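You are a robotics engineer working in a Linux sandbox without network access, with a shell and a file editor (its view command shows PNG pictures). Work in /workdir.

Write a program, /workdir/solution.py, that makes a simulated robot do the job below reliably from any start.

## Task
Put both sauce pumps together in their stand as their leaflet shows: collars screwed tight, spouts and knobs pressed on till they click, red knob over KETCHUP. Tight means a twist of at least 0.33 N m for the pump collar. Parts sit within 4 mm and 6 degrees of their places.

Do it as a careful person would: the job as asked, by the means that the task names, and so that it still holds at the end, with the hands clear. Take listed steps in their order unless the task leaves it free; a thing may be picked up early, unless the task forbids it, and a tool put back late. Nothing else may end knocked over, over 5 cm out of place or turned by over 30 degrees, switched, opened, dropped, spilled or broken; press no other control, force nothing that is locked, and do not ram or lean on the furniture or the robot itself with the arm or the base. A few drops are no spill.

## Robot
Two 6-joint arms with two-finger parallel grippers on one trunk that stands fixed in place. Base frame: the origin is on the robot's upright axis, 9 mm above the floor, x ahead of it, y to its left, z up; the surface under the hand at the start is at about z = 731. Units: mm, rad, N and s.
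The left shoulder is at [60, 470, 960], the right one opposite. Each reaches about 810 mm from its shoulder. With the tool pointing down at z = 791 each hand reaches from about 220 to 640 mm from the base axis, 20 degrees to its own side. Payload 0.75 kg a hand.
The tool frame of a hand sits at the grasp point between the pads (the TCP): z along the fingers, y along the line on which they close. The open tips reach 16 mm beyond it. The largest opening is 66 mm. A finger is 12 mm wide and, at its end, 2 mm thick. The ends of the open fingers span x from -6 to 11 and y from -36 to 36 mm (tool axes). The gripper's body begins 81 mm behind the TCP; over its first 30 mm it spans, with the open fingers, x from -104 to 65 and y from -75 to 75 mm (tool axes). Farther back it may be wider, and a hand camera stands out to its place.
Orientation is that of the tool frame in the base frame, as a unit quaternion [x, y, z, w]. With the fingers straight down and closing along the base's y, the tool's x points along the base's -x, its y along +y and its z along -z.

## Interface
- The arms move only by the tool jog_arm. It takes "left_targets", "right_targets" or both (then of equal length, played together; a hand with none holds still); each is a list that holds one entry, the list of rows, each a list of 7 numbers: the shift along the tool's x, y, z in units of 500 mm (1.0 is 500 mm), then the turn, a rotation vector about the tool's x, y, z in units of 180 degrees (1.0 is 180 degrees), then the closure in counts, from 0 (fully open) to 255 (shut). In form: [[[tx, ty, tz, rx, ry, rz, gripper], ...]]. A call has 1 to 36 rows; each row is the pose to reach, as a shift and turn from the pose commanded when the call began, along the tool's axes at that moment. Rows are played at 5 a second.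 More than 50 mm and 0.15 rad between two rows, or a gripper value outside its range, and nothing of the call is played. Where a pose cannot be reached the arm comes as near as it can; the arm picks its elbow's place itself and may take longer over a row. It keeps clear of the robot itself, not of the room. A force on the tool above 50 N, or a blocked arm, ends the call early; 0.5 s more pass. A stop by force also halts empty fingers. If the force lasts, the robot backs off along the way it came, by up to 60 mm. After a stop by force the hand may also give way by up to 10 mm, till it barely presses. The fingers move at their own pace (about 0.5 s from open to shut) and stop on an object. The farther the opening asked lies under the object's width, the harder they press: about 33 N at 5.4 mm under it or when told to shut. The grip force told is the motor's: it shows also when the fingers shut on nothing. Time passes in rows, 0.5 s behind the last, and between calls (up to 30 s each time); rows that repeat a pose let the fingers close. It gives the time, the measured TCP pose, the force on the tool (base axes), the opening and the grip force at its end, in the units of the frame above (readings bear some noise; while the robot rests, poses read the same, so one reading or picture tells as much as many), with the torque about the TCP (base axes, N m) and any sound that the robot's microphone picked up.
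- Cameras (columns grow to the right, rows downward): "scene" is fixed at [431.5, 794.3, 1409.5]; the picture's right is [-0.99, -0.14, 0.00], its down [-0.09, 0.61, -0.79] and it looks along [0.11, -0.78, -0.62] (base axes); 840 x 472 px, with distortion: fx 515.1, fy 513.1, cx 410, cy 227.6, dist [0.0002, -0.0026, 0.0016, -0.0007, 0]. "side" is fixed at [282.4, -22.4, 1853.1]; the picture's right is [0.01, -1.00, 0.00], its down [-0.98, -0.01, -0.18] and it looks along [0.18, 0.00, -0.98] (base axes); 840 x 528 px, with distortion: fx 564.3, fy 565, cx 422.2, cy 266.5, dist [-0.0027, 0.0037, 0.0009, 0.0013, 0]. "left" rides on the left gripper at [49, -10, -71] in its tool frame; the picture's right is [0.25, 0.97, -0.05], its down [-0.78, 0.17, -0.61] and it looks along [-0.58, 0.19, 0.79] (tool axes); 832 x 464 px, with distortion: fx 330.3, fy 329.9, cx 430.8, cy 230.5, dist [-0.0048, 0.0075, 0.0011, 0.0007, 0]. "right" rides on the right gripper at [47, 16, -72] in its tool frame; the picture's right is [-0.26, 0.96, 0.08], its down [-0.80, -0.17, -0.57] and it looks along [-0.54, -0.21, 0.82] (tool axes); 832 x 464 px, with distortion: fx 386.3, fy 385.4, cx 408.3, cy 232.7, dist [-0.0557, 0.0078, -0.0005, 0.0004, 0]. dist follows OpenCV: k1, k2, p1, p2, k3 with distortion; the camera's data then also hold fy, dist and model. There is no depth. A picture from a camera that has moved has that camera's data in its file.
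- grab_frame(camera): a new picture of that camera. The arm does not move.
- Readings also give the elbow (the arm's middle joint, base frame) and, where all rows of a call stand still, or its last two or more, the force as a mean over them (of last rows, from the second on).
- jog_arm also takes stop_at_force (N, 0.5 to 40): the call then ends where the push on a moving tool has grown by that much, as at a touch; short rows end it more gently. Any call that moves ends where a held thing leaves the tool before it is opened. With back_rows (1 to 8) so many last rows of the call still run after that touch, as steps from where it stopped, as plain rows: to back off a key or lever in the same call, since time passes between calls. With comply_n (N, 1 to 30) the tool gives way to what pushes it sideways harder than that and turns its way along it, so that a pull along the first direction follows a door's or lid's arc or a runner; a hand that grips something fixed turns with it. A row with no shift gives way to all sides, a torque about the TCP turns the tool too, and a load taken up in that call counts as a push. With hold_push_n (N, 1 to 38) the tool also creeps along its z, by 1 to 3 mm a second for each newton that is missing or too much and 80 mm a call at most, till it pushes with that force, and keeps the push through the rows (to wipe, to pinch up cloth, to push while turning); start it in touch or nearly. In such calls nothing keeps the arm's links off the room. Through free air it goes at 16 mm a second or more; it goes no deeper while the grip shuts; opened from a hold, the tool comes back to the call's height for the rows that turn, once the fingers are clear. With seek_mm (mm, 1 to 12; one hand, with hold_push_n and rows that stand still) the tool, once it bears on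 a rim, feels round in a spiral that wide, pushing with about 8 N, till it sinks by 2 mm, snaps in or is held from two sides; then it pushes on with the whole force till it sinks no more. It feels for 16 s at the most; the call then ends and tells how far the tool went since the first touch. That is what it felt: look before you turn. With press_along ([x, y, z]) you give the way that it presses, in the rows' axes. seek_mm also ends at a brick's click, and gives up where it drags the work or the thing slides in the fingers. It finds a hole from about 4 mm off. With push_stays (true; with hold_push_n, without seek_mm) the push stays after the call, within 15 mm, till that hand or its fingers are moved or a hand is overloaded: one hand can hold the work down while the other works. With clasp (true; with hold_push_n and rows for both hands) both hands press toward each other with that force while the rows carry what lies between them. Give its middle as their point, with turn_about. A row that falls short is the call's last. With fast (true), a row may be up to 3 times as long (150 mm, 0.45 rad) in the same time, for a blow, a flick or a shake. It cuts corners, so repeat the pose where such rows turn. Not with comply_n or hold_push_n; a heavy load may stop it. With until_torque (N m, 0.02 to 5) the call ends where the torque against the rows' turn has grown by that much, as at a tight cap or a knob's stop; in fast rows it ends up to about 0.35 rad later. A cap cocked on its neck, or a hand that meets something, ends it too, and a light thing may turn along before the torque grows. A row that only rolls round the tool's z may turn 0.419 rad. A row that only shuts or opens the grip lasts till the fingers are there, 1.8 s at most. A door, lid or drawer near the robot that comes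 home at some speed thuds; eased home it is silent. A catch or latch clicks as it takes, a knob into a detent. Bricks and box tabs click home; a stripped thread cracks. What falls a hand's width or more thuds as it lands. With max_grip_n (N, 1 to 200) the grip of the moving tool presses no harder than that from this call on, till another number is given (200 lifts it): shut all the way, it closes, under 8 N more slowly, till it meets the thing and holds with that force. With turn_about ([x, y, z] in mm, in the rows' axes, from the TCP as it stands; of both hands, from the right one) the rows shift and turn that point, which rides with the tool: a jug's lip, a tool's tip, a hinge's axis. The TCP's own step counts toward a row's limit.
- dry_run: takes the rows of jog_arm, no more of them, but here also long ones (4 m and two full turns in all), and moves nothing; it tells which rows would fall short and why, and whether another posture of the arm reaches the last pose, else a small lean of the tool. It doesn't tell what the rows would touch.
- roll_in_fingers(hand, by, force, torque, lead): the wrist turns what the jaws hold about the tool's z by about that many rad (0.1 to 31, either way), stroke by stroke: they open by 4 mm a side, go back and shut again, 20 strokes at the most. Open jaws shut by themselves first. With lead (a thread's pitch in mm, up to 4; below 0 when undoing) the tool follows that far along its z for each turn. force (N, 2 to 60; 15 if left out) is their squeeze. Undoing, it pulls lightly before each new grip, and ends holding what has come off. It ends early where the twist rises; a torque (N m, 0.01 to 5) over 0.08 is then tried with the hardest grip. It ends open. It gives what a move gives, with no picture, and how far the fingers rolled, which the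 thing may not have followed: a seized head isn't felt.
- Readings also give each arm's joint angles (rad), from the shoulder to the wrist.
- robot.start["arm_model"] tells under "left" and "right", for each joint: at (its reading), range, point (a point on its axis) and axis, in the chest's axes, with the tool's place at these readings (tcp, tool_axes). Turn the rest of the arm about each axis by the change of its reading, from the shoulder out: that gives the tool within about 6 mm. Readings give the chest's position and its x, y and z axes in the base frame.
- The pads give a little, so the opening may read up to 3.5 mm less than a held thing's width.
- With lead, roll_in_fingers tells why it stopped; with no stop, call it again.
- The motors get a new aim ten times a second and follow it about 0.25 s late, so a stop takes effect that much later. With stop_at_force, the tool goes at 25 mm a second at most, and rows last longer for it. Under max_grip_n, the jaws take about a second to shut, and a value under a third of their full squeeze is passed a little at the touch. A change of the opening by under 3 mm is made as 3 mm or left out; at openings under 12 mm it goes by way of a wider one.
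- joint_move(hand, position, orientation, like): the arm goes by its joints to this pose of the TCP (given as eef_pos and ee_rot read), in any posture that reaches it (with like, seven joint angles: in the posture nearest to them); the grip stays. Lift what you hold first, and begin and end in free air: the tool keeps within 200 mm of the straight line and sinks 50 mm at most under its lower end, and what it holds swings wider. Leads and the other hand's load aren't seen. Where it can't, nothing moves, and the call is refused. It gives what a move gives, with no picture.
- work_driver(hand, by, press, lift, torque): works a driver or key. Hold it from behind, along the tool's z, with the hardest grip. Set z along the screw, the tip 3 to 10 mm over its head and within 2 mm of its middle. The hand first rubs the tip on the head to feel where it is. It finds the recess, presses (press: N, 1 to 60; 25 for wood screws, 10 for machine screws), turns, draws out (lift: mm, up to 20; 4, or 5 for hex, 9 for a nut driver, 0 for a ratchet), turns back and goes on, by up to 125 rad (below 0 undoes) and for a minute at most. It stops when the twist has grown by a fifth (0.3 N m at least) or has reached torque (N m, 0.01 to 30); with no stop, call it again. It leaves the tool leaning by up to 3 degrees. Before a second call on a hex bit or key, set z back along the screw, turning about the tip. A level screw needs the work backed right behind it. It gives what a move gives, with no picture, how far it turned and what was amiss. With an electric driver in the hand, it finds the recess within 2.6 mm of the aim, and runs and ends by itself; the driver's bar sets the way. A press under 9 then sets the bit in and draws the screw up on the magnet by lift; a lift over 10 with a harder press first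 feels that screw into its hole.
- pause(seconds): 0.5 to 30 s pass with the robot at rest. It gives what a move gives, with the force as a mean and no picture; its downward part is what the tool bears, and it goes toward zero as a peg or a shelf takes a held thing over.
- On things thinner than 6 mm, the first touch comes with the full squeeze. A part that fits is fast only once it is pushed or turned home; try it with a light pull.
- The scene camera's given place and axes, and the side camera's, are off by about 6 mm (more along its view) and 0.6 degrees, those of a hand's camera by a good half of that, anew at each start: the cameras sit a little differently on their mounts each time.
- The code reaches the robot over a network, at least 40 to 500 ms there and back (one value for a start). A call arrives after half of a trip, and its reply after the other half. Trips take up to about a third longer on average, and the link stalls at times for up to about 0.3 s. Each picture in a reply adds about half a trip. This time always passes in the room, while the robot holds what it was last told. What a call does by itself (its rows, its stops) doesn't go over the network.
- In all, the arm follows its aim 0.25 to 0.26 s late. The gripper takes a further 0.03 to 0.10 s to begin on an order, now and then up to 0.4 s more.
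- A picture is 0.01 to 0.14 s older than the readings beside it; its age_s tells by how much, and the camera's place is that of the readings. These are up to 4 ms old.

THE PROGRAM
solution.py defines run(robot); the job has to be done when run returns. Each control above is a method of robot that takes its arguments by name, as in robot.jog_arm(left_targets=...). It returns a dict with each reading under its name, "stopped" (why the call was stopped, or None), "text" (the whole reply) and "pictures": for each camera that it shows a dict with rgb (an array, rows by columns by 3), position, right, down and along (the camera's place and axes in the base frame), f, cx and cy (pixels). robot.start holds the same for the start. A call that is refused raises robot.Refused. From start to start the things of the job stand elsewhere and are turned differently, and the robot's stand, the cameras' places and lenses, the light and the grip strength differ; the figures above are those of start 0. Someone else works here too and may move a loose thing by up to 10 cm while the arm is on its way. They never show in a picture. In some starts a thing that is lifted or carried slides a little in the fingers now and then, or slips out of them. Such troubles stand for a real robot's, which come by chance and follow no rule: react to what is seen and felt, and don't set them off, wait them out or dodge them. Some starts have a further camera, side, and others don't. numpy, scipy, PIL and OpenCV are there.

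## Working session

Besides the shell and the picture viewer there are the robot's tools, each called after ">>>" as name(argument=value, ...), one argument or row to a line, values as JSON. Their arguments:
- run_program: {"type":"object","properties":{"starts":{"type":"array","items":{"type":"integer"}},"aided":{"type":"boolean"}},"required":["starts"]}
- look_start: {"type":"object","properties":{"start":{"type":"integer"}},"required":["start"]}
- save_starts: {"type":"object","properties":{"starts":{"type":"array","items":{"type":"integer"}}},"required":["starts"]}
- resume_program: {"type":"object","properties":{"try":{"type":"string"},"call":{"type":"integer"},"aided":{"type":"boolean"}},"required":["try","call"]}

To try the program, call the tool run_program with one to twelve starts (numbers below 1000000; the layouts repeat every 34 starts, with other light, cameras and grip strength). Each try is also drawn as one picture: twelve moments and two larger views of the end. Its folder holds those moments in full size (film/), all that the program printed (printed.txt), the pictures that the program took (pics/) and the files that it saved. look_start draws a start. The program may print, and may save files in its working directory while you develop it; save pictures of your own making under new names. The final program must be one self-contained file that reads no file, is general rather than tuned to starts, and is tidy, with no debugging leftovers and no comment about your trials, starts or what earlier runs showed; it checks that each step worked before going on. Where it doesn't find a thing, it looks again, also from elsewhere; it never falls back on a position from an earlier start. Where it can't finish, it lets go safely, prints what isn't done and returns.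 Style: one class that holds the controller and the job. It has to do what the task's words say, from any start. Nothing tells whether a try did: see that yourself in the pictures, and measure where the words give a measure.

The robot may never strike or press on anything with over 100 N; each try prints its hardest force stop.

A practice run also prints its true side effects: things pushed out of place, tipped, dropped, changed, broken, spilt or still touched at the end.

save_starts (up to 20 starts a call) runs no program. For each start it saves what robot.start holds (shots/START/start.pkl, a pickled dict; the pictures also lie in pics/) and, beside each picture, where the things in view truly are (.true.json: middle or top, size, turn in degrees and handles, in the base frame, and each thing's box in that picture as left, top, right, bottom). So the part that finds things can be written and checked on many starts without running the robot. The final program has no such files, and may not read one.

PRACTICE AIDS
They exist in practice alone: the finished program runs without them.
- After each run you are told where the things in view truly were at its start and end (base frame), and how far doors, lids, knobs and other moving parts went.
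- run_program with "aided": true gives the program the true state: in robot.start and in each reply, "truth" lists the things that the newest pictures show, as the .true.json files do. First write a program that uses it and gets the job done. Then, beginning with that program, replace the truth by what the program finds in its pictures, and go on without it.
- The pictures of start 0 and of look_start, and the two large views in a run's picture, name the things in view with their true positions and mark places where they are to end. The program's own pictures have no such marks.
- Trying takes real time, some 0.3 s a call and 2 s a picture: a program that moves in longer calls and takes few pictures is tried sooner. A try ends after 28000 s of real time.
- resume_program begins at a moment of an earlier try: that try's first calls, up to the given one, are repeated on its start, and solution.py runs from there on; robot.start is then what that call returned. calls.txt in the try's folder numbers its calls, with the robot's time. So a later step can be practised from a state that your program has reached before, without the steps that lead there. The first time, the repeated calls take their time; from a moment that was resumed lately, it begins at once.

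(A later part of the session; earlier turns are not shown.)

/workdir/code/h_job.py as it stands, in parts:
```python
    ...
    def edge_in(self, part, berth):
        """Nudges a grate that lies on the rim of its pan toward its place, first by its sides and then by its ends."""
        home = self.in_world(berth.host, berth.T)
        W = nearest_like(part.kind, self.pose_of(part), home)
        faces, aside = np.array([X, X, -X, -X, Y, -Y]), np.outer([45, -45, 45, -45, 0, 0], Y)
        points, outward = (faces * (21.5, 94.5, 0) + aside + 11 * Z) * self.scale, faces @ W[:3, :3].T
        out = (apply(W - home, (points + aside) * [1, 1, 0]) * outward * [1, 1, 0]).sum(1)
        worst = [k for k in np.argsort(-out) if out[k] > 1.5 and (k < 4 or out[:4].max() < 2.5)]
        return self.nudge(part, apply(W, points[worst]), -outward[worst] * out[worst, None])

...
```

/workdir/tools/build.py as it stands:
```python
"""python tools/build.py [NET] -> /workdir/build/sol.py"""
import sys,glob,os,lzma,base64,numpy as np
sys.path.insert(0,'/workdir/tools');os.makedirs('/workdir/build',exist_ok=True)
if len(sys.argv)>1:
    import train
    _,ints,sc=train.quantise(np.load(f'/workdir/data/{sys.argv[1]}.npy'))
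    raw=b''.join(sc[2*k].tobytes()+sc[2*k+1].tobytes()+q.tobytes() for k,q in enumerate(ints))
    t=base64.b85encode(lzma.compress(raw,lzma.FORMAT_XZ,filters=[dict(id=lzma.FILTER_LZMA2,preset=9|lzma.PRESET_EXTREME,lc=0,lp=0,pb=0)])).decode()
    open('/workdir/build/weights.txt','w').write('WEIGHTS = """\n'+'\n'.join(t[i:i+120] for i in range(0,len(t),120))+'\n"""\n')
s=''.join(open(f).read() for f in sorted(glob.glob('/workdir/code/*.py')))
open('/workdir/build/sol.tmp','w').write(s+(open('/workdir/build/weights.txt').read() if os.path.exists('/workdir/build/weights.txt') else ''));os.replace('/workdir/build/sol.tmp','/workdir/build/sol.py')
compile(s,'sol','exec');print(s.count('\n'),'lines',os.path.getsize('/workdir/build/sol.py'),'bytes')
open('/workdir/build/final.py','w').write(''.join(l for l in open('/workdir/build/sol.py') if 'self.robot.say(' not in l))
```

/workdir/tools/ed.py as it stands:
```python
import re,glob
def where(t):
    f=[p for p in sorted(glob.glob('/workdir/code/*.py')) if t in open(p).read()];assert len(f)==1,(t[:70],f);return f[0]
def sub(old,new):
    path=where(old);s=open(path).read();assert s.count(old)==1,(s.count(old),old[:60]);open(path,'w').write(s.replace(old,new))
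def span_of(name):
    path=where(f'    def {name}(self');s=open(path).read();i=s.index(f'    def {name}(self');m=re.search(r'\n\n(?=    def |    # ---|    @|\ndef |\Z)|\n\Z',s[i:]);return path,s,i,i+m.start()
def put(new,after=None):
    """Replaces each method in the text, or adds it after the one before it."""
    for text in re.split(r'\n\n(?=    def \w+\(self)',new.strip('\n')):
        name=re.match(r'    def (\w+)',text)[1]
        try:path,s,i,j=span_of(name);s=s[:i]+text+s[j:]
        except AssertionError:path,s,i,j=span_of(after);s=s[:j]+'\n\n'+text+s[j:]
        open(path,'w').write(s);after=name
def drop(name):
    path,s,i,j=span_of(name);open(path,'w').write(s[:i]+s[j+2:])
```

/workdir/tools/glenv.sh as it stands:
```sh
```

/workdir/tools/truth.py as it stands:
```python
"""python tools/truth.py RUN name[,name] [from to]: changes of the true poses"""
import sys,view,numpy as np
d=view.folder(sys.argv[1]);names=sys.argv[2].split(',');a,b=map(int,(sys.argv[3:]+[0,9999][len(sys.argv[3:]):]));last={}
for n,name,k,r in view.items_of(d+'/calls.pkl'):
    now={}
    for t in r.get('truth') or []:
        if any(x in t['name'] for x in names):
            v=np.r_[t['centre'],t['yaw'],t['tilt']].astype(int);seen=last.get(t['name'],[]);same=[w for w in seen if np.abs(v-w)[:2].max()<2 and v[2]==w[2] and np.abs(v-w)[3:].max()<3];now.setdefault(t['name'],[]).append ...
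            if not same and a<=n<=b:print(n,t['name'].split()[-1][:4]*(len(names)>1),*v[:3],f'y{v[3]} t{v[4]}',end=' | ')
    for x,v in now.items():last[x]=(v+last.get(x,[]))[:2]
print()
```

```bash
cd /workdir && . tools/env.sh && ts_ 027_171 76 125 125 | cut -c1-125 | head -120; python tools/truth.py 027_171 grate 76 240 | cut -c1-100 | uniq -f1 | head -30
```

```text
76 open_to R 0.00 -> 0.0
76 xx insert RuntimeError('TEST MISS')
76 recover
77 open_to R 50.76 -> 50.9
78 glide R [480.4 -9.6 855.4] t21 a15 err [2.3 -0.5 -0.1] F [6.8 8.2 -2.4] w 50.9
78 seek grate#24
80 look scene side stand 0.69 pan23:0.19 bar30:0.56 plu33:0.02 plu34:0.47 spr38:0.47 bal42:0.19
81 glide R [475.7 -11. 874. ] t21 a14 err [1.7 0.2 0.9] F [9.9 11.1 -1. ] w 50.9
81 park left
84 look R stand 0.73 pan23:0.32 plu33:0.00 spr37:0.48
84 find plunger#33 0.51 [432.7 -7.7 769.1] tilt 102.7 yaw 26.8
84 find grate#24 0.64 [505. -21.6 771.3] tilt 4.5 yaw 1.6
86 look L stand 0.63 pan23:0.37 gra24:0.68 lid28:0.28 plu33:0.00 spr38:0.41 bal42:0.05
86 find plunger#33 0.55 [432.8 -10.8 768.8] tilt 104.6 yaw 26.7
86 find grate#24 0.68 [503.5 -22.4 773.2] tilt 3.3 yaw 1.3 
86 pose_in grate [2.9 -1.5 0.9 0.7 20.3 6. ] 0.6774193548387096
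86 seek plunger#33
88 look scene side stand 0.72 gra24:0.26 plu34:0.40 spr38:0.51 bal42:0.12
88 park left
91 look R stand 0.82 gra24:0.77
91 find plunger#33 0.44 [432.6 -7.8 766.7] tilt 92.4 yaw 25.8
93 look L stand 0.53 sta1:0.39 gra24:0.89 jar26:0.07 spr38:0.29 kno39:0.55
93 find plunger#33 0.62 [432.2 -7.8 769.3] tilt 103.1 yaw 25.5 
93 edge_in grate#24 grate#0
93 nudge grate#24 [[524.5 -64.6 781.4]] [[-2.9 -0.1 0. ]]
93 plan grate#24 arr(1, 4, 4) 6 -> {cost=inf arm=left grip=0 spot=None} 
93 hindrance grate#24 arr(1, 4, 4) inf
93 plan grate#24 arr(1, 4, 4) 6 -> {cost=inf arm=left grip=0 spot=None} 
93 hindrance grate#24 arr(1, 4, 4) inf
93 plan grate#24 arr(1, 4, 4) 6 -> {cost=inf arm=left grip=0 spot=None} 
93 hindrance grate#24 arr(1, 4, 4) inf
93 plan grate#24 arr(1, 4, 4) 6 -> {cost=inf arm=left grip=0 spot=None} 
93 hindrance grate#24 arr(1, 4, 4) inf
93 plan grate#24 arr(1, 4, 4) 6 -> {cost=inf arm=left grip=0 spot=None} 
93 hindrance grate#24 arr(1, 4, 4) inf
93 plan grate#24 arr(1, 4, 4) 6 -> {cost=inf arm=left grip=0 spot=None} 
93 hindrance grate#24 arr(1, 4, 4) inf
93 recover
93 seek grate#24
95 look scene side stand 0.74 pan23:0.16 plu34:0.52 spr38:0.43 bal42:0.12
97 look R stand 0.76 pan23:0.28 lid28:0.57
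97 find grate#24 0.67 [504.2 -21.9 772.7] tilt 5.2 yaw -178.2
97 park right
100 look L stand 0.65 pan23:0.28 gra24:0.75 lid28:0.30 spo31:0.15 spr38:0.59
100 find spout#31 0.32 [481.5 -399.5 769.3] tilt 92.9 yaw 76.1
100 find grate#24 0.70 [503.4 -21.9 773.2] tilt 3.4 yaw -178.7 
100 pose_in grate [3.5 -2. 1.1 1.3 20.3 4.9] 0.6954022988505747
100 seek spout#31
102 look scene side stand 0.73 pan23:0.47 gra24:0.58 spo32:0.58 plu33:0.47 spr38:0.48 bal42:0.22
104 look R stand 0.82 pan23:0.52
104 find spout#31 0.65 [484. -416.2 767.4] tilt 95.7 yaw -110.8
106 look R stand 0.78
106 find spout#31 0.71 [482.9 -415.3 767.8] tilt 92.0 yaw -114.0 
106 edge_in grate#24 grate#0
106 nudge grate#24 [[525.3 -65.8 781.6]] [[-4.9 -0.1 -0.2]]
106 plan grate#24 arr(1, 4, 4) 8 -> {cost=inf arm=left grip=0 spot=None} 
106 hindrance grate#24 arr(1, 4, 4) inf
106 plan grate#24 arr(1, 4, 4) 6 -> {cost=inf arm=left grip=0 spot=None} 
106 hindrance grate#24 arr(1, 4, 4) inf
106 plan grate#24 arr(1, 4, 4) 6 -> {cost=inf arm=left grip=0 spot=None} 
106 hindrance grate#24 arr(1, 4, 4) inf
106 plan grate#24 arr(1, 4, 4) 6 -> {cost=inf arm=left grip=0 spot=None} 
106 hindrance grate#24 arr(1, 4, 4) inf
106 plan grate#24 arr(1, 4, 4) 6 -> {cost=inf arm=left grip=0 spot=None} 
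106 hindrance grate#24 arr(1, 4, 4) inf
106 plan grate#24 arr(1, 4, 4) 6 -> {cost=inf arm=left grip=0 spot=None} 
106 hindrance grate#24 arr(1, 4, 4) inf
106 shove grate#24
106 nudge grate#24 ([503.6 -23.2 780.9],[503.6 -23.2 780.9],[503.6 -23.2 780.9],[503.6 -23.2 780.9],[503.6 -23.2 780.9],[503.
106 park left
109 look R stand 0.58 pan23:0.49 gra24:0.02 plu33:0.54
109 refit grate#24 0.54 [501.4 -20.2 772.1] tilt 16.3 yaw -178.7
109 xx approach RuntimeError('the grate has moved')
109 xx nudge RuntimeError('the grate has moved')
109 xx shove RuntimeError('the grate has moved')
109 recover
110 open_to R 4.00 -> 4.0
111 glide R [491.1 -26.5 880.3] t26 a0 err [2.7 -1.8 -1.4] F [6.8 8.3 -1.6] w 4.0
111 pose_in grate [14.9 4.9 1.2 0.8 19.7 3.3] 0.5365853658536586
111 edge_in grate#24 grate#0
111 nudge grate#24 [[502. 64.5 805.6]] [[0.1 -17.2 -4.6]]
111 park right
114 look L stand 0.68 gra24:0.72 bal42:0.05
114 xx approach RuntimeError('the grate has moved')
114 xx nudge RuntimeError('the grate has moved')
114 xx edge_in RuntimeError('the grate has moved')
114 recover
115 open_to L 4.00 -> 4.0
116 glide L [495.1 101.7 901.9] t26 a-60 err [-0.1 0.3 1.1] F [8.9 -6.5 -1. ] w 4.0
116 pose_in grate [11.7 4.4 8.2 -3.4 20.7 12.8] 0.7169811320754716
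116 seek ball#42
118 look scene side stand 0.72 pan23:0.27 gra24:0.38 plu33:0.43 spr38:0.51
120 look R stand 0.74 pan23:0.46 gra24:0.16 spr38:0.52
120 find grate#24 0.39 [501.2 -22.8 780.9] tilt 11.8 yaw -177.1
120 find ball#42 0.71 [569.2 -250.5 757.1] tilt 0.0 yaw 0.1
122 look R stand 0.75 pan23:0.51 gra24:0.17 lid28:0.58
122 find grate#24 0.43 [501.4 -21.2 782.4] tilt 10.7 yaw -177.2
122 find ball#42 0.82 [568.7 -250.6 757.1] tilt 0.0 yaw 0.1 
122 edge_in grate#24 grate#0
122 nudge grate#24 [[474.4 15.2 800.5]
122 park left
125 look R stand 0.75 gra24:0.66
218  501 -40 782 y90 t3 | 220  502 -51 777 y89 t0 | 
```

```bash
cd /workdir && cat code/e_know.py
```

```text
# -------------------------------------------------------------------------------------------------- the job

FAINT, PLAIN = .2, .45
HASTY, THOROUGH = 1, 14
TIGHT, VERY_TIGHT = .42, .6
PASSING, SLIDING = (.2, .2, .2, .6, .6, .6), (.6, 2.6, .6, .8, .25, .8)


class PumpAssembly:
    """Knows where things are, moves the arms and does the job.

    All that has a place is a frame in one tree: parts hang from the mat, from the part that they sit in or from a
    hand. One Kalman filter holds these frames, the common scale of the parts and the offsets of the joints.
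    A step that goes wrong raises RuntimeError and is tried again from what is then seen.
    """

    def __init__(self, robot):
        self.robot, self.net, self.random = robot, load_net(), np.random.default_rng(0)
        self.frames, self.parts, self.views, self.arms, self.cameras, self.seated = [], [], [], [], {}, {}
        self.offsets, self.moves, self.clicks = np.r_[-.03, np.zeros(12)], 0, 0
        self.surveyed, self.troubled, self.wanted = False, False, None
        self.P = np.diag(np.r_[.04, np.tile([.6, .5, .6, 1.7, 1.7, 4], 2) * DEG] ** 2)
        self.mat = self.add_frame(None, np.eye(4), np.zeros(6), "mat")
        self.stand = self.add_part(STAND, (0, 0, .2, .7, .7, 0))
        self.landmarks = [self.mat] + [self.add_frame(self.mat, np.eye(4), (0, 0, 0, 1.5, 1.5, 0), f"holder{number}")
                                       for number in range(len(HOLDERS))]
        self.add_frame(self.mat, pose(about(Y, .52), (165, 0, 0)), shape="leaflets")
        for number, hand in enumerate(HANDS):
            self.arms.append(Record(hand=hand, shoulder=np.array([60., 470 * SIDE[hand], 960]), opening=WIDE_OPEN,
                                    slot=slice(1 + 6 * number, 7 + 6 * number), trim=np.zeros(6),
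                                    parked=np.array([-.1 * SIDE[hand], -.45, 1.95, 0, 1.25, 0]), aim=None,
                                    in_step=False, held=None, squeeze=FULL_SQUEEZE, last_opening=WIDE_OPEN))
        self.note(robot.start)
        for arm, other in zip(self.arms, self.arms[::-1]):
            arm.other, arm.last_seen = other, arm.reading
            arm.tool = self.add_frame(None, np.eye(4), PASSING, arm=arm)
            arm.fingers = [self.add_frame(arm.tool, np.eye(4), shape="finger") for _ in range(2)]
            arm.mount = inverse(arm.reading) @ camera_pose(robot.start["pictures"][arm.hand])
            self.cameras[arm.hand] = self.add_frame(arm.tool, arm.mount, (.35, .35, .35, 3, 3, 4))
        for name, picture in robot.start["pictures"].items():
            if name not in HANDS:
                self.cameras[name] = self.add_frame(None, camera_pose(picture), (.5, .5, .5, 7, 7, 7))

    # ------------------------------------------------------------------------------------- where things are

    @property
    def scale(self):
        return np.exp(self.offsets[0])

    def add_frame(self, parent, T, spread=None, shape=None, arm=None):
        frame = Record(parent=parent, T=T, shape=shape, arm=arm, slot=None, known=True, number=len(self.frames),
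                       scales=shape not in (None, "finger"))
        self.frames.append(frame)
        if spread is not None:
            frame.slot, self.P = slice(len(self.P), len(self.P) + 6), np.pad(self.P, (0, 6))
            self.loosen(frame, spread)
        return frame

    def add_part(self, kind, spread):
        part = self.add_frame(self.mat, np.eye(4), spread, kind.name)
        vars(part).update(kind=kind, known=kind is STAND, bay=None, fit=None, doubted=False, home=False,
                          picks=0, misses=0, shunned=0, red=.3)
        self.parts.append(part)
        return part

    def blur(self, frame, spread):
        """Makes a frame more unsure by a spread (degrees, mm); a held part turns about the grip."""
        root = np.diag(np.multiply(spread, [DEG] * 3 + [1] * 3))
        if frame.scales and frame.parent and frame.parent.arm:
            root[3:, :3] = skew(TIPS / 2 - frame.T[:3, 3]) @ root[:3, :3]
        self.P[frame.slot, frame.slot] += root @ root.T

    def loosen(self, frame, spread, keep=0.):
        """Makes a frame as unsure as the spread says, keeping a share of what was known."""
        self.P[frame.slot] *= keep
        self.P[:, frame.slot] *= keep
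        self.blur(frame, np.multiply(spread, np.sqrt(1 - keep ** 2)))

    def size(self, frame):
        return self.scale if frame and frame.scales else 1

    def angles(self, arm):
        return arm.q + self.offsets[arm.slot]

    def base_of(self, frame):
        if frame.parent:
            return self.pose_of(frame.parent)
        return links(frame.arm.shoulder, self.angles(frame.arm))[3] if frame.arm else np.eye(4)

    def pose_of(self, frame):
        return self.base_of(frame) @ stretched(frame.T, self.size(frame.parent))

    def in_world(self, frame, T):
        return self.pose_of(frame) @ stretched(T, self.size(frame))

    def in_frame(self, frame, W):
        return stretched(inverse(self.pose_of(frame)) @ W, 1 / self.size(frame))

    def hang(self, part, parent, spread):
        part.T, part.parent = self.in_frame(parent, self.pose_of(part)), parent
        self.loosen(part, spread)

    def twists(self, frame):
        """How a frame turns and shifts, about the origin, with each of the filter's unknowns."""
        J, base = self.twists(frame.parent) if frame.parent else np.zeros((6, len(self.P))), self.base_of(frame)
        R, shift = base[:3, :3], base[:3, :3] @ frame.T[:3, 3] * self.size(frame.parent)
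        if frame.arm:
            J[:, frame.arm.slot] = joint_twists(frame.arm.shoulder, self.angles(frame.arm))
        if frame.parent and frame.parent.scales:
            J[3:, 0] += shift
        if frame.slot:
            J[:, frame.slot] = np.block([[R, 0 * R], [skew(base[:3, 3] + shift) @ R, R * self.size(frame.parent)]])
        return J

    def belief(self):
        return self.offsets, [frame.T for frame in self.frames], self.P.copy()

    def believe(self, belief, step=None):
        self.offsets, poses, self.P = belief[0], belief[1], belief[2].copy()
        for frame, T in zip(self.frames, poses):
            frame.T = nudged(T, step[frame.slot]) if frame.slot and step is not None else T
        if step is not None:
            self.offsets = self.offsets + step[:len(self.offsets)]

    # ---------------------------------------------------------------------------------------------- looking

    def in_sight(self, view):
        """The frames that a view may show, and their meshes and poses in its camera."""
        to_camera, frames, items = inverse(self.pose_of(view.camera)), [], []
        for frame in self.frames:
            if frame.shape and frame.known and (view.moves == self.moves or not frame.parent or not frame.parent.arm):
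                shape, M = MESHES[frame.shape], scaled(to_camera @ self.pose_of(frame), self.size(frame))
                middle = apply(M, shape.middle)
                if (np.abs(middle[:2]) < middle[2] * view.centre * 1.1 / view.focal + 1.7 * shape.radius).all():
                    frames.append(frame)
                    items.append((shape, M))
        return frames, items

    def fit(self, views, wanted, shaken=False):
        """Fits all that is unsure to the outlines of some frames; gives (points matched, points due) for each.

        The sides of a long part count only as far as its ends match too.
        """
        start, step, numbers = self.belief(), np.zeros(len(self.P)), {frame.number for frame in wanted}
        if shaken:
            step = self.random.multivariate_normal(step, self.P, check_valid="ignore", method="eigh")
            self.believe(start, step)
        for cooling in .55 ** np.arange(12):
            H, g, widest, tally = np.zeros_like(self.P), np.zeros_like(step), 0, np.zeros((len(self.frames), 4))
            for view in views:
                frames, items = self.in_sight(view)
                which = [k for k, frame in enumerate(frames) if frame.number in numbers
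                         and (frame.shape != "finger" or frame.parent is view.camera.parent)]
                edge, C = outline(items, view.focal, 9, which), self.pose_of(view.camera)
                slope = np.c_[edge.normal, -(edge.normal * edge.P[:, :2]).sum(1) / edge.P[:, 2]] @ C[:3, :3].T
                zoom = view.focal / edge.P[:, 2]
                rows = np.c_[np.cross(apply(C, edge.P), slope), slope] * zoom[:, None]
                spread, moves, camera = np.zeros(len(rows)), {}, self.twists(view.camera)
                for k in np.unique(edge.item):
                    A, own = self.twists(frames[k]) - camera, edge.item == k
                    A[3:, 0] -= C[:3, :3] @ items[k][1][:3, 3] * frames[k].scales
                    spread[own], moves[k] = np.sqrt(np.abs((rows[own] @ (A @ self.P @ A.T) * rows[own]).sum(1))), A
                spread, grain = np.minimum(spread, 25) * cooling, np.hypot(.6, .2 * zoom)
                offset, trust, hidden = edge_offsets(view, edge, 2.5 * spread + 4 * grain)
                weight = trust / (1 + (offset / (1.5 * grain + 1.2 * spread)) ** 2) ** 2 / (grain ** 2 + spread ** 2 / 10)
                for k, A in moves.items():
                    own = edge.item == k
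                    terms = np.c_[rows[own], offset[own], grain[own]]
                    S = terms.T @ (terms * weight[own, None]) * 25 / (25 + own.sum())
                    S -= np.outer(S[7], S[7]) / (S[7, 7] + 6)
                    H, g = H + A.T @ S[:6, :6] @ A, g + A.T @ S[:6, 6]
                    marks, M = own & ~hidden & [(trust > 0) & (np.abs(offset) < 2 * grain), own], items[k][1]
                    ends = (np.abs((edge.P - M[:3, 3]) @ M[:3, 1]) > 90 * self.scale ** 2) & (frames[k].shape in LONG)
                    tally[frames[k].number] += np.r_[marks, marks & ends].sum(1)
                    widest = max(widest, np.median(spread[own] / grain[own]))
            P = np.linalg.solve(np.eye(len(H)) + self.P @ H, self.P)
            step = P @ (g + H @ step)
            self.believe(start, step)
            if widest < .6 and cooling < 1:
                break
        self.P, (matched, due, ends_matched, ends_due) = (P + P.T) / 2, tally.T
        return np.c_[np.minimum(matched, 2.5 * due * (ends_matched + 1) / (ends_due + 1)), due]

    def take_in(self, pictures):
        """Corrects what is known by new pictures, and notes which parts do not show where they should."""
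        views = [develop(self.net, picture) for picture in pictures.values()]
        for view, name in zip(views, pictures):
            view.camera, view.moves = self.cameras[name], self.moves
        wanted, fingers = self.landmarks + self.parts, []
        for arm in self.arms:
            if arm.hand in pictures:
                self.note_pose(arm, camera_pose(pictures[arm.hand]) @ inverse(arm.mount), arm.q)
            keep, arm.last_seen = np.exp(-span(arm.last_seen, arm.reading) / 150), arm.reading
            arm.tool.T = nudged(np.eye(4), gap(np.eye(4), arm.tool.T) * keep)
            self.loosen(arm.tool, PASSING, keep)
            for finger, side in zip(arm.fingers, (np.eye(4), MIRROR)):
                finger.T = side @ pose(at=Y * arm.width / 2)
            fingers += arm.fingers * (not self.surveyed)
        start, tries = self.belief(), []
        while len(tries) < (2 if self.surveyed else 12) and not any(found.quality > .62 for found in tries):
            matched, due = self.fit(views, wanted + fingers, bool(tries)).T
            quality = sum(matched[frame.number] for frame in wanted) / (sum(due[frame.number] for frame in wanted) + 10)
            tries.append(Record(quality=quality, belief=self.belief(), matched=matched, due=due))
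            self.believe(start)
        best = max(tries, key=lambda found: found.quality)
        for part in self.parts:
            part.fit = best.matched[part.number] / best.due[part.number] if best.due[part.number] >= 20 else None
        amiss = [part.number for part in self.parts if part.fit is not None and part.fit < .3]
        if amiss and self.surveyed:
            self.fit(views, [frame for frame in wanted if frame.number not in amiss])
        elif best.quality > .4 or self.surveyed:
            self.believe(best.belief)
        else:
            return 0
        for view in views:
            view.camera = Record(parent=self.mat, T=self.in_frame(self.mat, self.pose_of(view.camera)), slot=None,
                                 arm=None)
        self.views = self.views[-11:] + views
        return best.quality

    def pictures(self, *cameras):
        return {name: self.listen(self.robot.grab_frame(camera=name))["pictures"][name] for name in cameras}

    def look(self, *cameras):
        """Takes pictures in; a loose part that does not show at its place is followed if it plainly stands nearby."""
        self.take_in(self.pictures(*cameras))
        for part in self.parts * self.surveyed:
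            if part.parent is self.mat and part.bay is None and part.fit is not None:
                was, belief, part.doubted = part.T, self.belief(), part.fit < FAINT
                if part.doubted and self.find(part, self.views[-len(cameras):], HASTY) > PLAIN and part.flat:
                    part.doubted = norm((part.T - was)[:3, 3]) > 150
                if part.doubted:
                    self.believe(belief)
                    part.known, part.fit = True, 0

    def inspect(self, part, *cameras):
        """Looks at a part and tells whether it may be there; where it shows badly, poses farther off are tried."""
        def score(poses):
            return likeness(part.kind, self.in_frame(self.mat, self.in_world(part.parent, poses)), views)

        self.look(*cameras)
        views, loose = self.views[-len(cameras):], part.parent is self.mat
        if part.fit is not None and part.fit < PLAIN:
            tries, former = [(part.fit, self.belief())], score(part.T)
            self.loosen(part, (2.5, 12, 2.5, 5, 1, 5) if part.parent.arm else (5, 5, 8, 4, 4, 1 if loose else 4))
            start = self.belief()
            poses = nudged(part.T, 1.5 * self.random.multivariate_normal(np.zeros(6), self.P[part.slot, part.slot], 1000))
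            slides = np.outer(range(-100, 101, 20) if part.shape in LONG else [0], Y)
            for part.T in [*part.T @ pose(at=slides), *poses[np.argsort(-score(poses))[:4]]]:
                matched, due = self.fit(views, [part])[part.number]
                if matched > max(PLAIN, part.fit + .15) * (due + 5) and score(part.T) > former - .1:
                    tries.append((matched / (due + 5), self.belief()))
                self.believe(start)
            part.fit, best = max(tries, key=lambda found: found[0])
            self.believe(best)
        return part.fit is None or part.fit > FAINT or not loose and score(part.T) > .3

    def ground(self, points, margin=0):
        """The height of the mat or the table under points of the mat's frame."""
        return np.where((np.abs(points[..., :2] + (19.9, 0)) + margin < (159.9, 410.2)).all(-1), 0, TABLE_Z)

    def unexplained(self, kind, view):
        """A view without those labels of a kind of part that known parts explain, and with the depth of what is built."""
        worth, labels, C, (frames, items) = kind.worth, view.labels.copy(), view.camera.T, self.in_sight(view)
        rows, columns = np.nonzero(worth[labels] > .5)
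        rays, taken = rays_through(view, rows, columns), np.zeros_like(labels)
        landing = apply(C, rays * -C[2, 3] / np.minimum(rays @ C[2, :3], -.01)[:, None])
        taken[rows, columns] = cast([item for item in items if worth[item[0].labels].max() > .5], rays)[1]
        taken = (cv2.dilate(taken, np.ones((9, 9)))[rows, columns] > 0) | (np.abs(landing[:, :2] + (40, 0)) > (350, 620)).any(1)
        labels[rows[taken], columns[taken]] = BEYOND
        border = cv2.morphologyEx(labels, cv2.MORPH_GRADIENT, np.ones((5, 5)))[rows, columns] > 0
        hints = self.random.permutation(np.flatnonzero(border & ~taken))[::2][:40]
        pieces = np.searchsorted(kind.pieces, ALIKE[labels[rows[hints], columns[hints]]])
        sights = np.c_[0 * rays + C[:3, 3], rays @ C[:3, :3].T, labels[rows, columns]][~taken]
        grid = np.mgrid[4:labels.shape[0]:8, 4:labels.shape[1]:8]
        built = [item for frame, item in zip(frames, items) if frame is self.stand or getattr(frame, "bay", None) is not None]
        coarse = cast(built, rays_through(view, *grid.reshape(2, -1)))[0].reshape(grid[0].shape).astype("f")
        depth = np.where(worth[labels] > .5, *(
            cv2.resize(grown(coarse, None), labels.shape[::-1], interpolation=cv2.INTER_NEAREST)
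            for grown in (cv2.dilate, cv2.erode)))
        labels[np.isin(labels, STAND.shape.labels) & (worth[labels] < 0)] = L.room
        return Record(**{**vars(view), "labels": labels, "depth": depth}, sights=sights, hints=rays[hints, :2], pieces=pieces)

    def scatter(self, kind, sights, count):
        """Random poses of a kind of part, each on a line of sight that shows its label; the first ones rest on the ground."""
        origin, ray, label = np.split(self.random.choice(sights, count), [3, 6], axis=1)
        leans = self.random.normal(size=(count, 3)) * self.random.choice([.15, .4, 1.5], (count, 1))
        leans[:1200] = 0
        poses = pose(turn(leans) @ about(Z, self.random.uniform(0, 2 * np.pi, count))) @ self.random.choice(kind.rests, count)
        poses = shifted(poses, -apply(poses, kind.corners.reshape(-1, 3))[..., 2:].min(1) * Z)
        dot = kind.dots[(self.random.random((count, len(kind.dots))) + (kind.names == label)).argmax(1)]
        dot, fall = (poses @ pose(at=dot))[:, :3, 3], np.minimum(ray[:, 2:], -.02)
        level = np.where(np.arange(count) < 900, self.ground(origin + ray * (dot - origin)[:, 2:] / fall),
                         TABLE_Z + 140 * self.random.random(count) ** 2)
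        return shifted(poses, origin + ray * (level[:, None] + (dot - origin)[:, 2:]) / fall - dot)

    def guesses(self, kind, views, effort=THOROUGH):
        """Place by place, likely poses (in the mat's frame) of a kind of part among the pixels that nothing known explains."""
        def score(poses):
            points = apply(poses, kind.corners.reshape(-1, 3)[::3])
            rests = np.interp((points[..., 2] - self.ground(points)).min(1), [-30, -2, 3, 20],
                              [-1, 0, 0, -.4 if kind.name == "ball" else -.05])
            return likeness(kind, poses, views) + coverage(kind, poses, views) + rests * len(views)

        def climb(poses):
            for size in .7 ** np.arange(9):
                steps = self.random.normal(0, size, (len(poses), 16, 6)) * np.repeat([.25, 1 + kind.shape.radius / 9], 3)
                steps[:, 0], steps[:, 2::2] = 0, steps[:, 2::2] * [.2, .2, 1, 1, 1, .2]
                tries = nudged(poses[:, None] @ middle, steps) @ inverse(middle)
                scores = score(tries.reshape(-1, 4, 4)).reshape(len(poses), -1)
                poses = tries[np.arange(len(poses)), scores.argmax(1)][np.argsort(-scores.max(1))]
                poses = distinct(kind, poses, .3, int(5 + 14 * effort * size ** 2))
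            return poses

        views, effort = [self.unexplained(kind, view) for view in views], max(round(effort / len(views)), 1)
        sights, middle = np.concatenate([view.sights for view in views]), pose(at=kind.dots.mean(0))
        if len(sights) < 12:
            return
        berths = [self.berth(kind, bay) for bay in kind.bays]
        poses = np.r_[self.scatter(kind, sights, 1500 * effort),
                      [self.in_frame(self.mat, self.in_world(berth.host, berth.T)) for berth in berths]]
        poses, turned = poses[np.argsort(-score(poses))], turned_round(kind, kind.rests)
        quarters = (middle @ pose(Rotation.create_group("O").as_matrix()) @ inverse(middle))[:24 * (effort > 1)]
        for _ in range(4):
            best = climb(distinct(kind, poses[:99 * effort], .4, 12 * effort))
            foot = ((best[0] - turned) @ middle)[:, :3, 3] * [1, 1, 0] + apply(best[0], kind.shape.V)[:, 2].min() * Z
            near = climb(np.r_[shifted(turned, foot), best, best[0] @ quarters])
            scores = score(near)
            yield near[scores > max(.9 * scores[0], .3)]
            poses = poses[np.argsort(norm(((poses - best[0]) @ middle)[:, :2, 3]) < 50, kind="stable")]

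    def find(self, part, views, effort=THOROUGH):
        """Seeks a part in some views, anywhere but in mid-air; tells how well it fits there."""
        self.hang(part, self.mat, np.zeros(6))
        former, part.known, tries = [part.T] if part.known else [], False, [(0, part.T)]
        for poses in itertools.chain([former], self.guesses(part.kind, views, effort)):
            for part.T in poses:
                for _ in range(2):
                    part.known = True
                    self.loosen(part, (5, 5, 6, 3, 3, 2.5))
                    matched, due = self.fit(views, [part])[part.number]
                    lower = shifted(self.pose_of(part), np.outer([-4, -8, -12], Z))
                    if matched > .3 * (due + 15) and self.clearance(part, lower, self.obstacles(part), 1) < 0:
                        tries.append((matched / (due + 15), part.T))
                    if not .15 < matched / (due + 15) < .75:
                        break
            part.known = False
            if max(found[0] for found in tries) > .6:
                break
        part.fit, part.T = max(tries, key=lambda found: found[0])
        part.known = bool(part.fit > 0)
        self.lay(part, 1.5)
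        if part.known and part.kind.name == "knob":
            part.red = self.redness(part, L.knob)
        return part.fit

    def lay(self, part, slack):
        """Takes a loose part not to sink into the ground, and to rest flat on it if it nearly does."""
        kind, points = part.kind, apply(part.T, part.kind.shape.V)
        sunk = (self.ground(points, 6) - points[:, 2]).max()
        part.T, part.flat = shifted(part.T, max(sunk - 1.2 * (kind.name != "ball"), 0) * Z), False
        middle = apply(part.T, kind.shape.middle)
        if kind.name == "ball":
            part.T, part.flat = pose(at=middle - kind.shape.middle), sunk > -3
            return self.loosen(part, (0, 0, 0, slack, slack, 1))
        if kind.turns == ROUND:
            part.T = part.T @ pose(about(Z, np.arctan2(part.T[2, 1], part.T[2, 0])))
        for up in kind.rests[:2, 2, :3] if kind.name == "spout" else [*kind.rests[:, 2, :3], -Z]:
            flat = swung(part.T, aligning(part.T[:3, :3] @ up, Z), middle)
            air, rocking = apply(flat, kind.shape.V)[:, 2].min() - self.ground(middle), .3 if abs(up[2]) > .99 else 1
            if part.T[2, :3] @ up > .9 and span(flat, part.T, max(kind.shape.radius, 40)) < 3.5 and abs(air) < 3:
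                part.T, part.flat = shifted(flat, -air * Z), True
                return self.loosen(part, (rocking, rocking, slack, slack, slack, .5))
        return self.loosen(part, (2.5, 2.5, 1.5 * slack, slack, slack, 1))

    def redness(self, frame, label, side=0):
        """How red the pixels with a label are on a frame, or on its one side."""
        colours = [np.zeros((0, 3))]
        for view in self.views:
            rows, columns = np.nonzero(view.labels == label)
            rays, M = rays_through(view, rows, columns), inverse(self.in_frame(frame, self.pose_of(view.camera)))
            depth, _, owner = cast([(MESHES[frame.shape], M)], rays)
            colours.append(view.rgb[rows, columns][(owner == 0) & (apply(inverse(M), rays * depth[:, None])[:, 1] * side >= 0)])
        red, green, _ = np.concatenate(colours).T
        return np.median((red - green) / (red + green + 1)) if len(red) else 0
```

```bash
cd /workdir && . tools/env.sh && python - <<'E'
from ed import *
sub("""        worst = [k for k in np.argsort(-out) if out[k] > 1.5 and (k < 4 or out[:4].max() < 2.5)]
""","""        urge = np.r_[out[:4] + 99 * (out[:4] > 2.5), out[4:] * (out[:4].max() < 6)]
        worst = [k for k in np.argsort(-urge) if urge[k] > 1.5]
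""")
E
python tools/build.py; cat tools/truth.py; python tools/truth.py 027_171 plunger 20 90 | cut -c1-600; grep -n "plu33" runs/027_start171/trace.txt | head -5 | sed -E 's/ +/ /g' | cut -c1-150
```

```text
2188 lines 675116 bytes
"""python tools/truth.py RUN name[,name] [from to]: changes of the true poses"""
import sys,view,numpy as np
d=view.folder(sys.argv[1]);names=sys.argv[2].split(',');a,b=map(int,(sys.argv[3:]+[0,9999][len(sys.argv[3:]):]));last={}
for n,name,k,r in view.items_of(d+'/calls.pkl'):
    now={}
    for t in r.get('truth') or []:
        if any(x in t['name'] for x in names):
            v=np.r_[t['centre'],t['yaw'],t['tilt']].astype(int);seen=last.get(t['name'],[]);same=[w for w in seen if np.abs(v-w)[:2].max()<2 and v[2]==w[2] and np.abs(v-w)[3:].max()<3];now.setdefault(t['name'],[]).append(same[0] if same else v)
            if not same and a<=n<=b:print(n,t['name'].split()[-1][:4]*(len(names)>1),*v[:3],f'y{v[3]} t{v[4]}',end=' | ')
    for x,v in now.items():last[x]=(v+last.get(x,[]))[:2]
print()
71  444 -12 794 y-144 t3 | 72  444 -11 793 y-144 t3 | 74  401 -31 762 y-14 t103 | 
145: 80 174.4 look scene side stand 0.69 pan23:0.19 bar30:0.56 plu33:0.02 plu34:0.47 spr38:0.47 bal42:0.19 (0.7s)
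153: 84 190.5 look right stand 0.73 pan23:0.32 plu33:0.00 spr37:0.48 (0.5s)
158: 86 197.1 look left stand 0.63 pan23:0.37 gra24:0.68 lid28:0.28 plu33:0.00 spr38:0.41 bal42:0.05 (0.6s)
215: 102 230.8 look scene side stand 0.73 pan23:0.47 gra24:0.58 spo32:0.58 plu33:0.47 spr38:0.48 bal42:0.22 (0.7s)
249: 109 255.0 look right stand 0.58 pan23:0.49 gra24:0.02 plu33:0.54 (0.6s)
```

```bash
cd /workdir && . tools/env.sh && tr_ 027_171 57 76 150 | cut -c1-150; python tools/view.py 027_171 72-73 cols=2 scale=.7
```

```text
57 look L R stand 0.82 pan23:0.83 gra24:0.59
57 pose_in pan [0.2 1.1 0. 0.2 0.1 -0.3] 0.8292682926829268
57 -> True
57 real 4.2
57 put_in grate 0
57 choose grate#0 -> grate#24 
57 pose_in grate [-0.3 -1. -0.2 -52.1 -265.3 -11.1] 0.5882352941176471
57 plan grate#24 arr(1, 4, 4) 4 -> {cost=9.17 arm=right grip=125 spot=None} 
57 pick R grate#24 125
57 approach R grate#24 [453.5 -281.9 781.1] t5 a91 [53.]
58 travel R [452.4 -283.3 825.9] t5 a89 err [-1.1 0.5 -0.2] 
59 look R stand 0.81 gra24:0.99 lid28:0.42
60 glide R [453.6 -281.6 797.2] t5 a90 err [-0.4 -0.4 -0.1] [0. 0.1 0. ] F [-1.5 -1.5 1.2] Mz 0.0 w 51.0
61 look R stand 0.83 gra24:0.99
62 glide R [453.7 -280.9 781.1] t5 a90 err [-0.4 -0.6 -1. ] [-0.1 0.2 -0.1] F [-3.1 -1.4 1.4] Mz 0.02 w 51.0
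62 -> [453.7 -280.9 781.1] t5 a90
63 open_to R 0.00 -> 40.2
64 glide R [453.7 -280.9 816.1] t5 a90 err [-1.2 -1.3 -1.2] [-0.2 0.2 0.4] F [0. -0.6 -5. ] Mz 0.09 w 40.2
65 look R stand 0.77 gra24:0.88 held [452.9 -297.5 791.3] tilt 0.3 yaw -179.4
65 insert R grate#0
65 carry R arr(1, 4, 4) 19.70
65 park left
66 travel L [360. 439.9 1093.2] t22 a-7 err [2.4 -0.4 0.6] 
67 travel R [494.5 -26.9 821.7] t21 a15 err [1.3 1.1 1. ]
67 watch L [501.2 -42.7 784.6] arr(3, 6) 55
68 travel L [490.1 108.1 870.5] t17 a-94 err [-2.9 0.3 -0.4] 
70 look R L stand 0.59 pan23:0.30 gra24:0.43 bar30:0.29 spo31:0.31 held [503. -42.3 799.2] tilt 20.4 yaw -179.7
71 glide R [494.3 -6.9 814.1] t21 a15 err [-1.2 -0.3 -0.2] [-0.4 0. 0.2] F [-7.8 -11.3 0.5] Mz 0.11 w 40.2
72 glide R [494.3 -6.9 814.1] t21 a15 err [-0.7 1.3 -1. ] [-0. 0.2 0.1] F [-6.4 -8.1 1.7] Mz 0.0 w 40.2
73 glide R [494.3 -6.9 814.1] t21 a15 err [0.2 0.3 -0.5] [0.1 -0.1 0. ] F [10.9 12.9 -2.9] Mz 0.04 w 40.2
74 open_to R 52.20 -> 52.2
76 open_to R 0.00 -> 0.0
76 xx insert RuntimeError('TEST MISS')
76 recover
76 withdraw rightTraceback (most recent call last):
  File "/workdir/tools/view.py", line 50, in <module>
    sheet(ims,'/workdir/v/a.png',min(len(ims),int(o.get('cols',4 if 'zoom' in o else 2))),float(o.get('scale',1)),labels=lab)
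    ~~~~~^^^^^^^^^^^^^^^^^^^^^^^^^^^^^^^^^^^^^^^^^^^^^^^^^^^^^^^^^^^^^^^^^^^^^^^^^^^^^^^^^^^^^^^^^^^^^^^^^^^^^^^^^^^^^^^^^^^^
  File "/workdir/tools/sheet.py", line 13, in sheet
    h=max(i.shape[0] for i in ims);w=max(i.shape[1] for i in ims)
ValueError: max() iterable argument is empty
```

View /workdir/v/a.png

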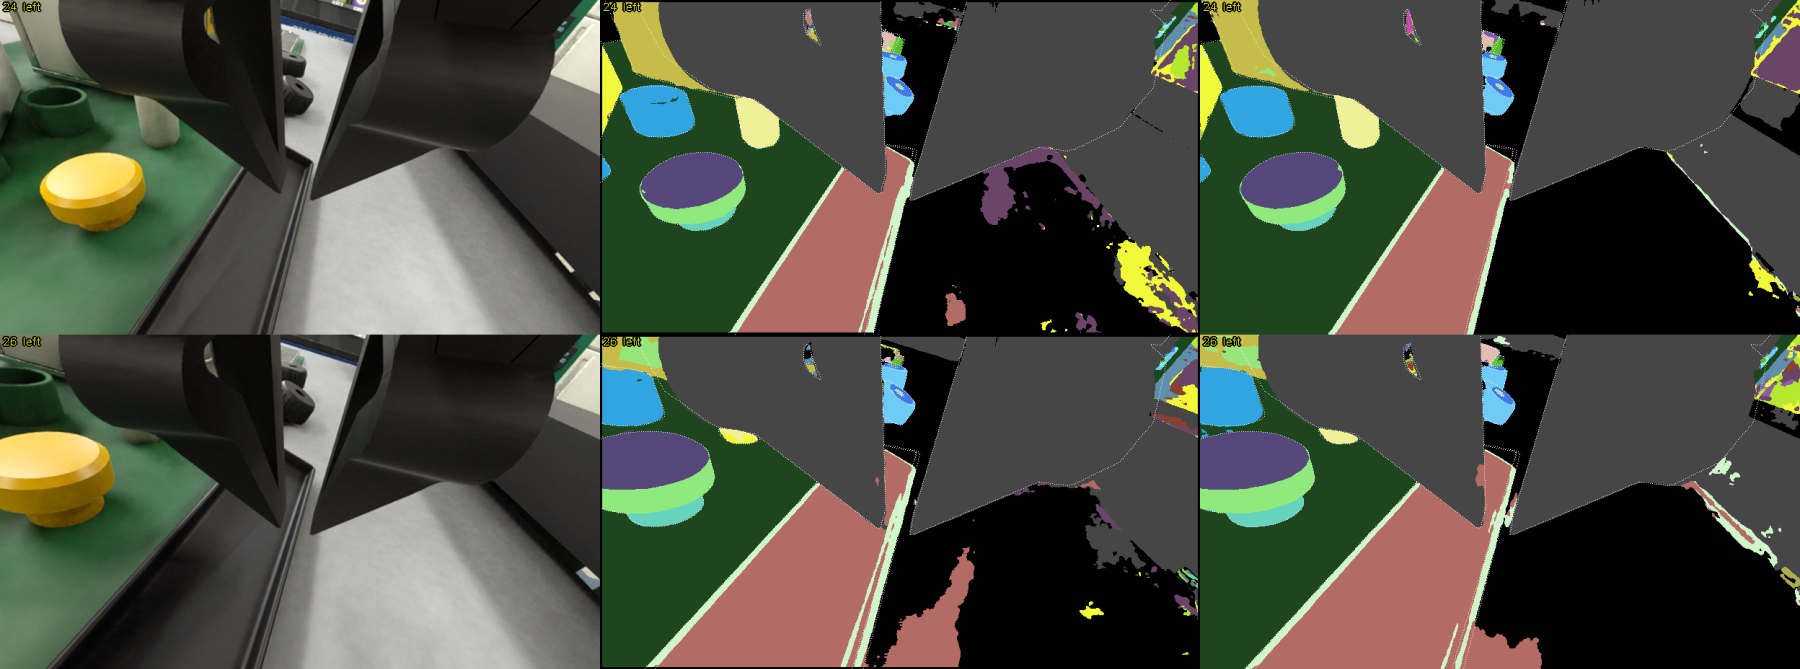

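```bash
cd /workdir && echo '{"minutes": 85, "patience": 200}' > dev.json
```

```text
(no output)
```

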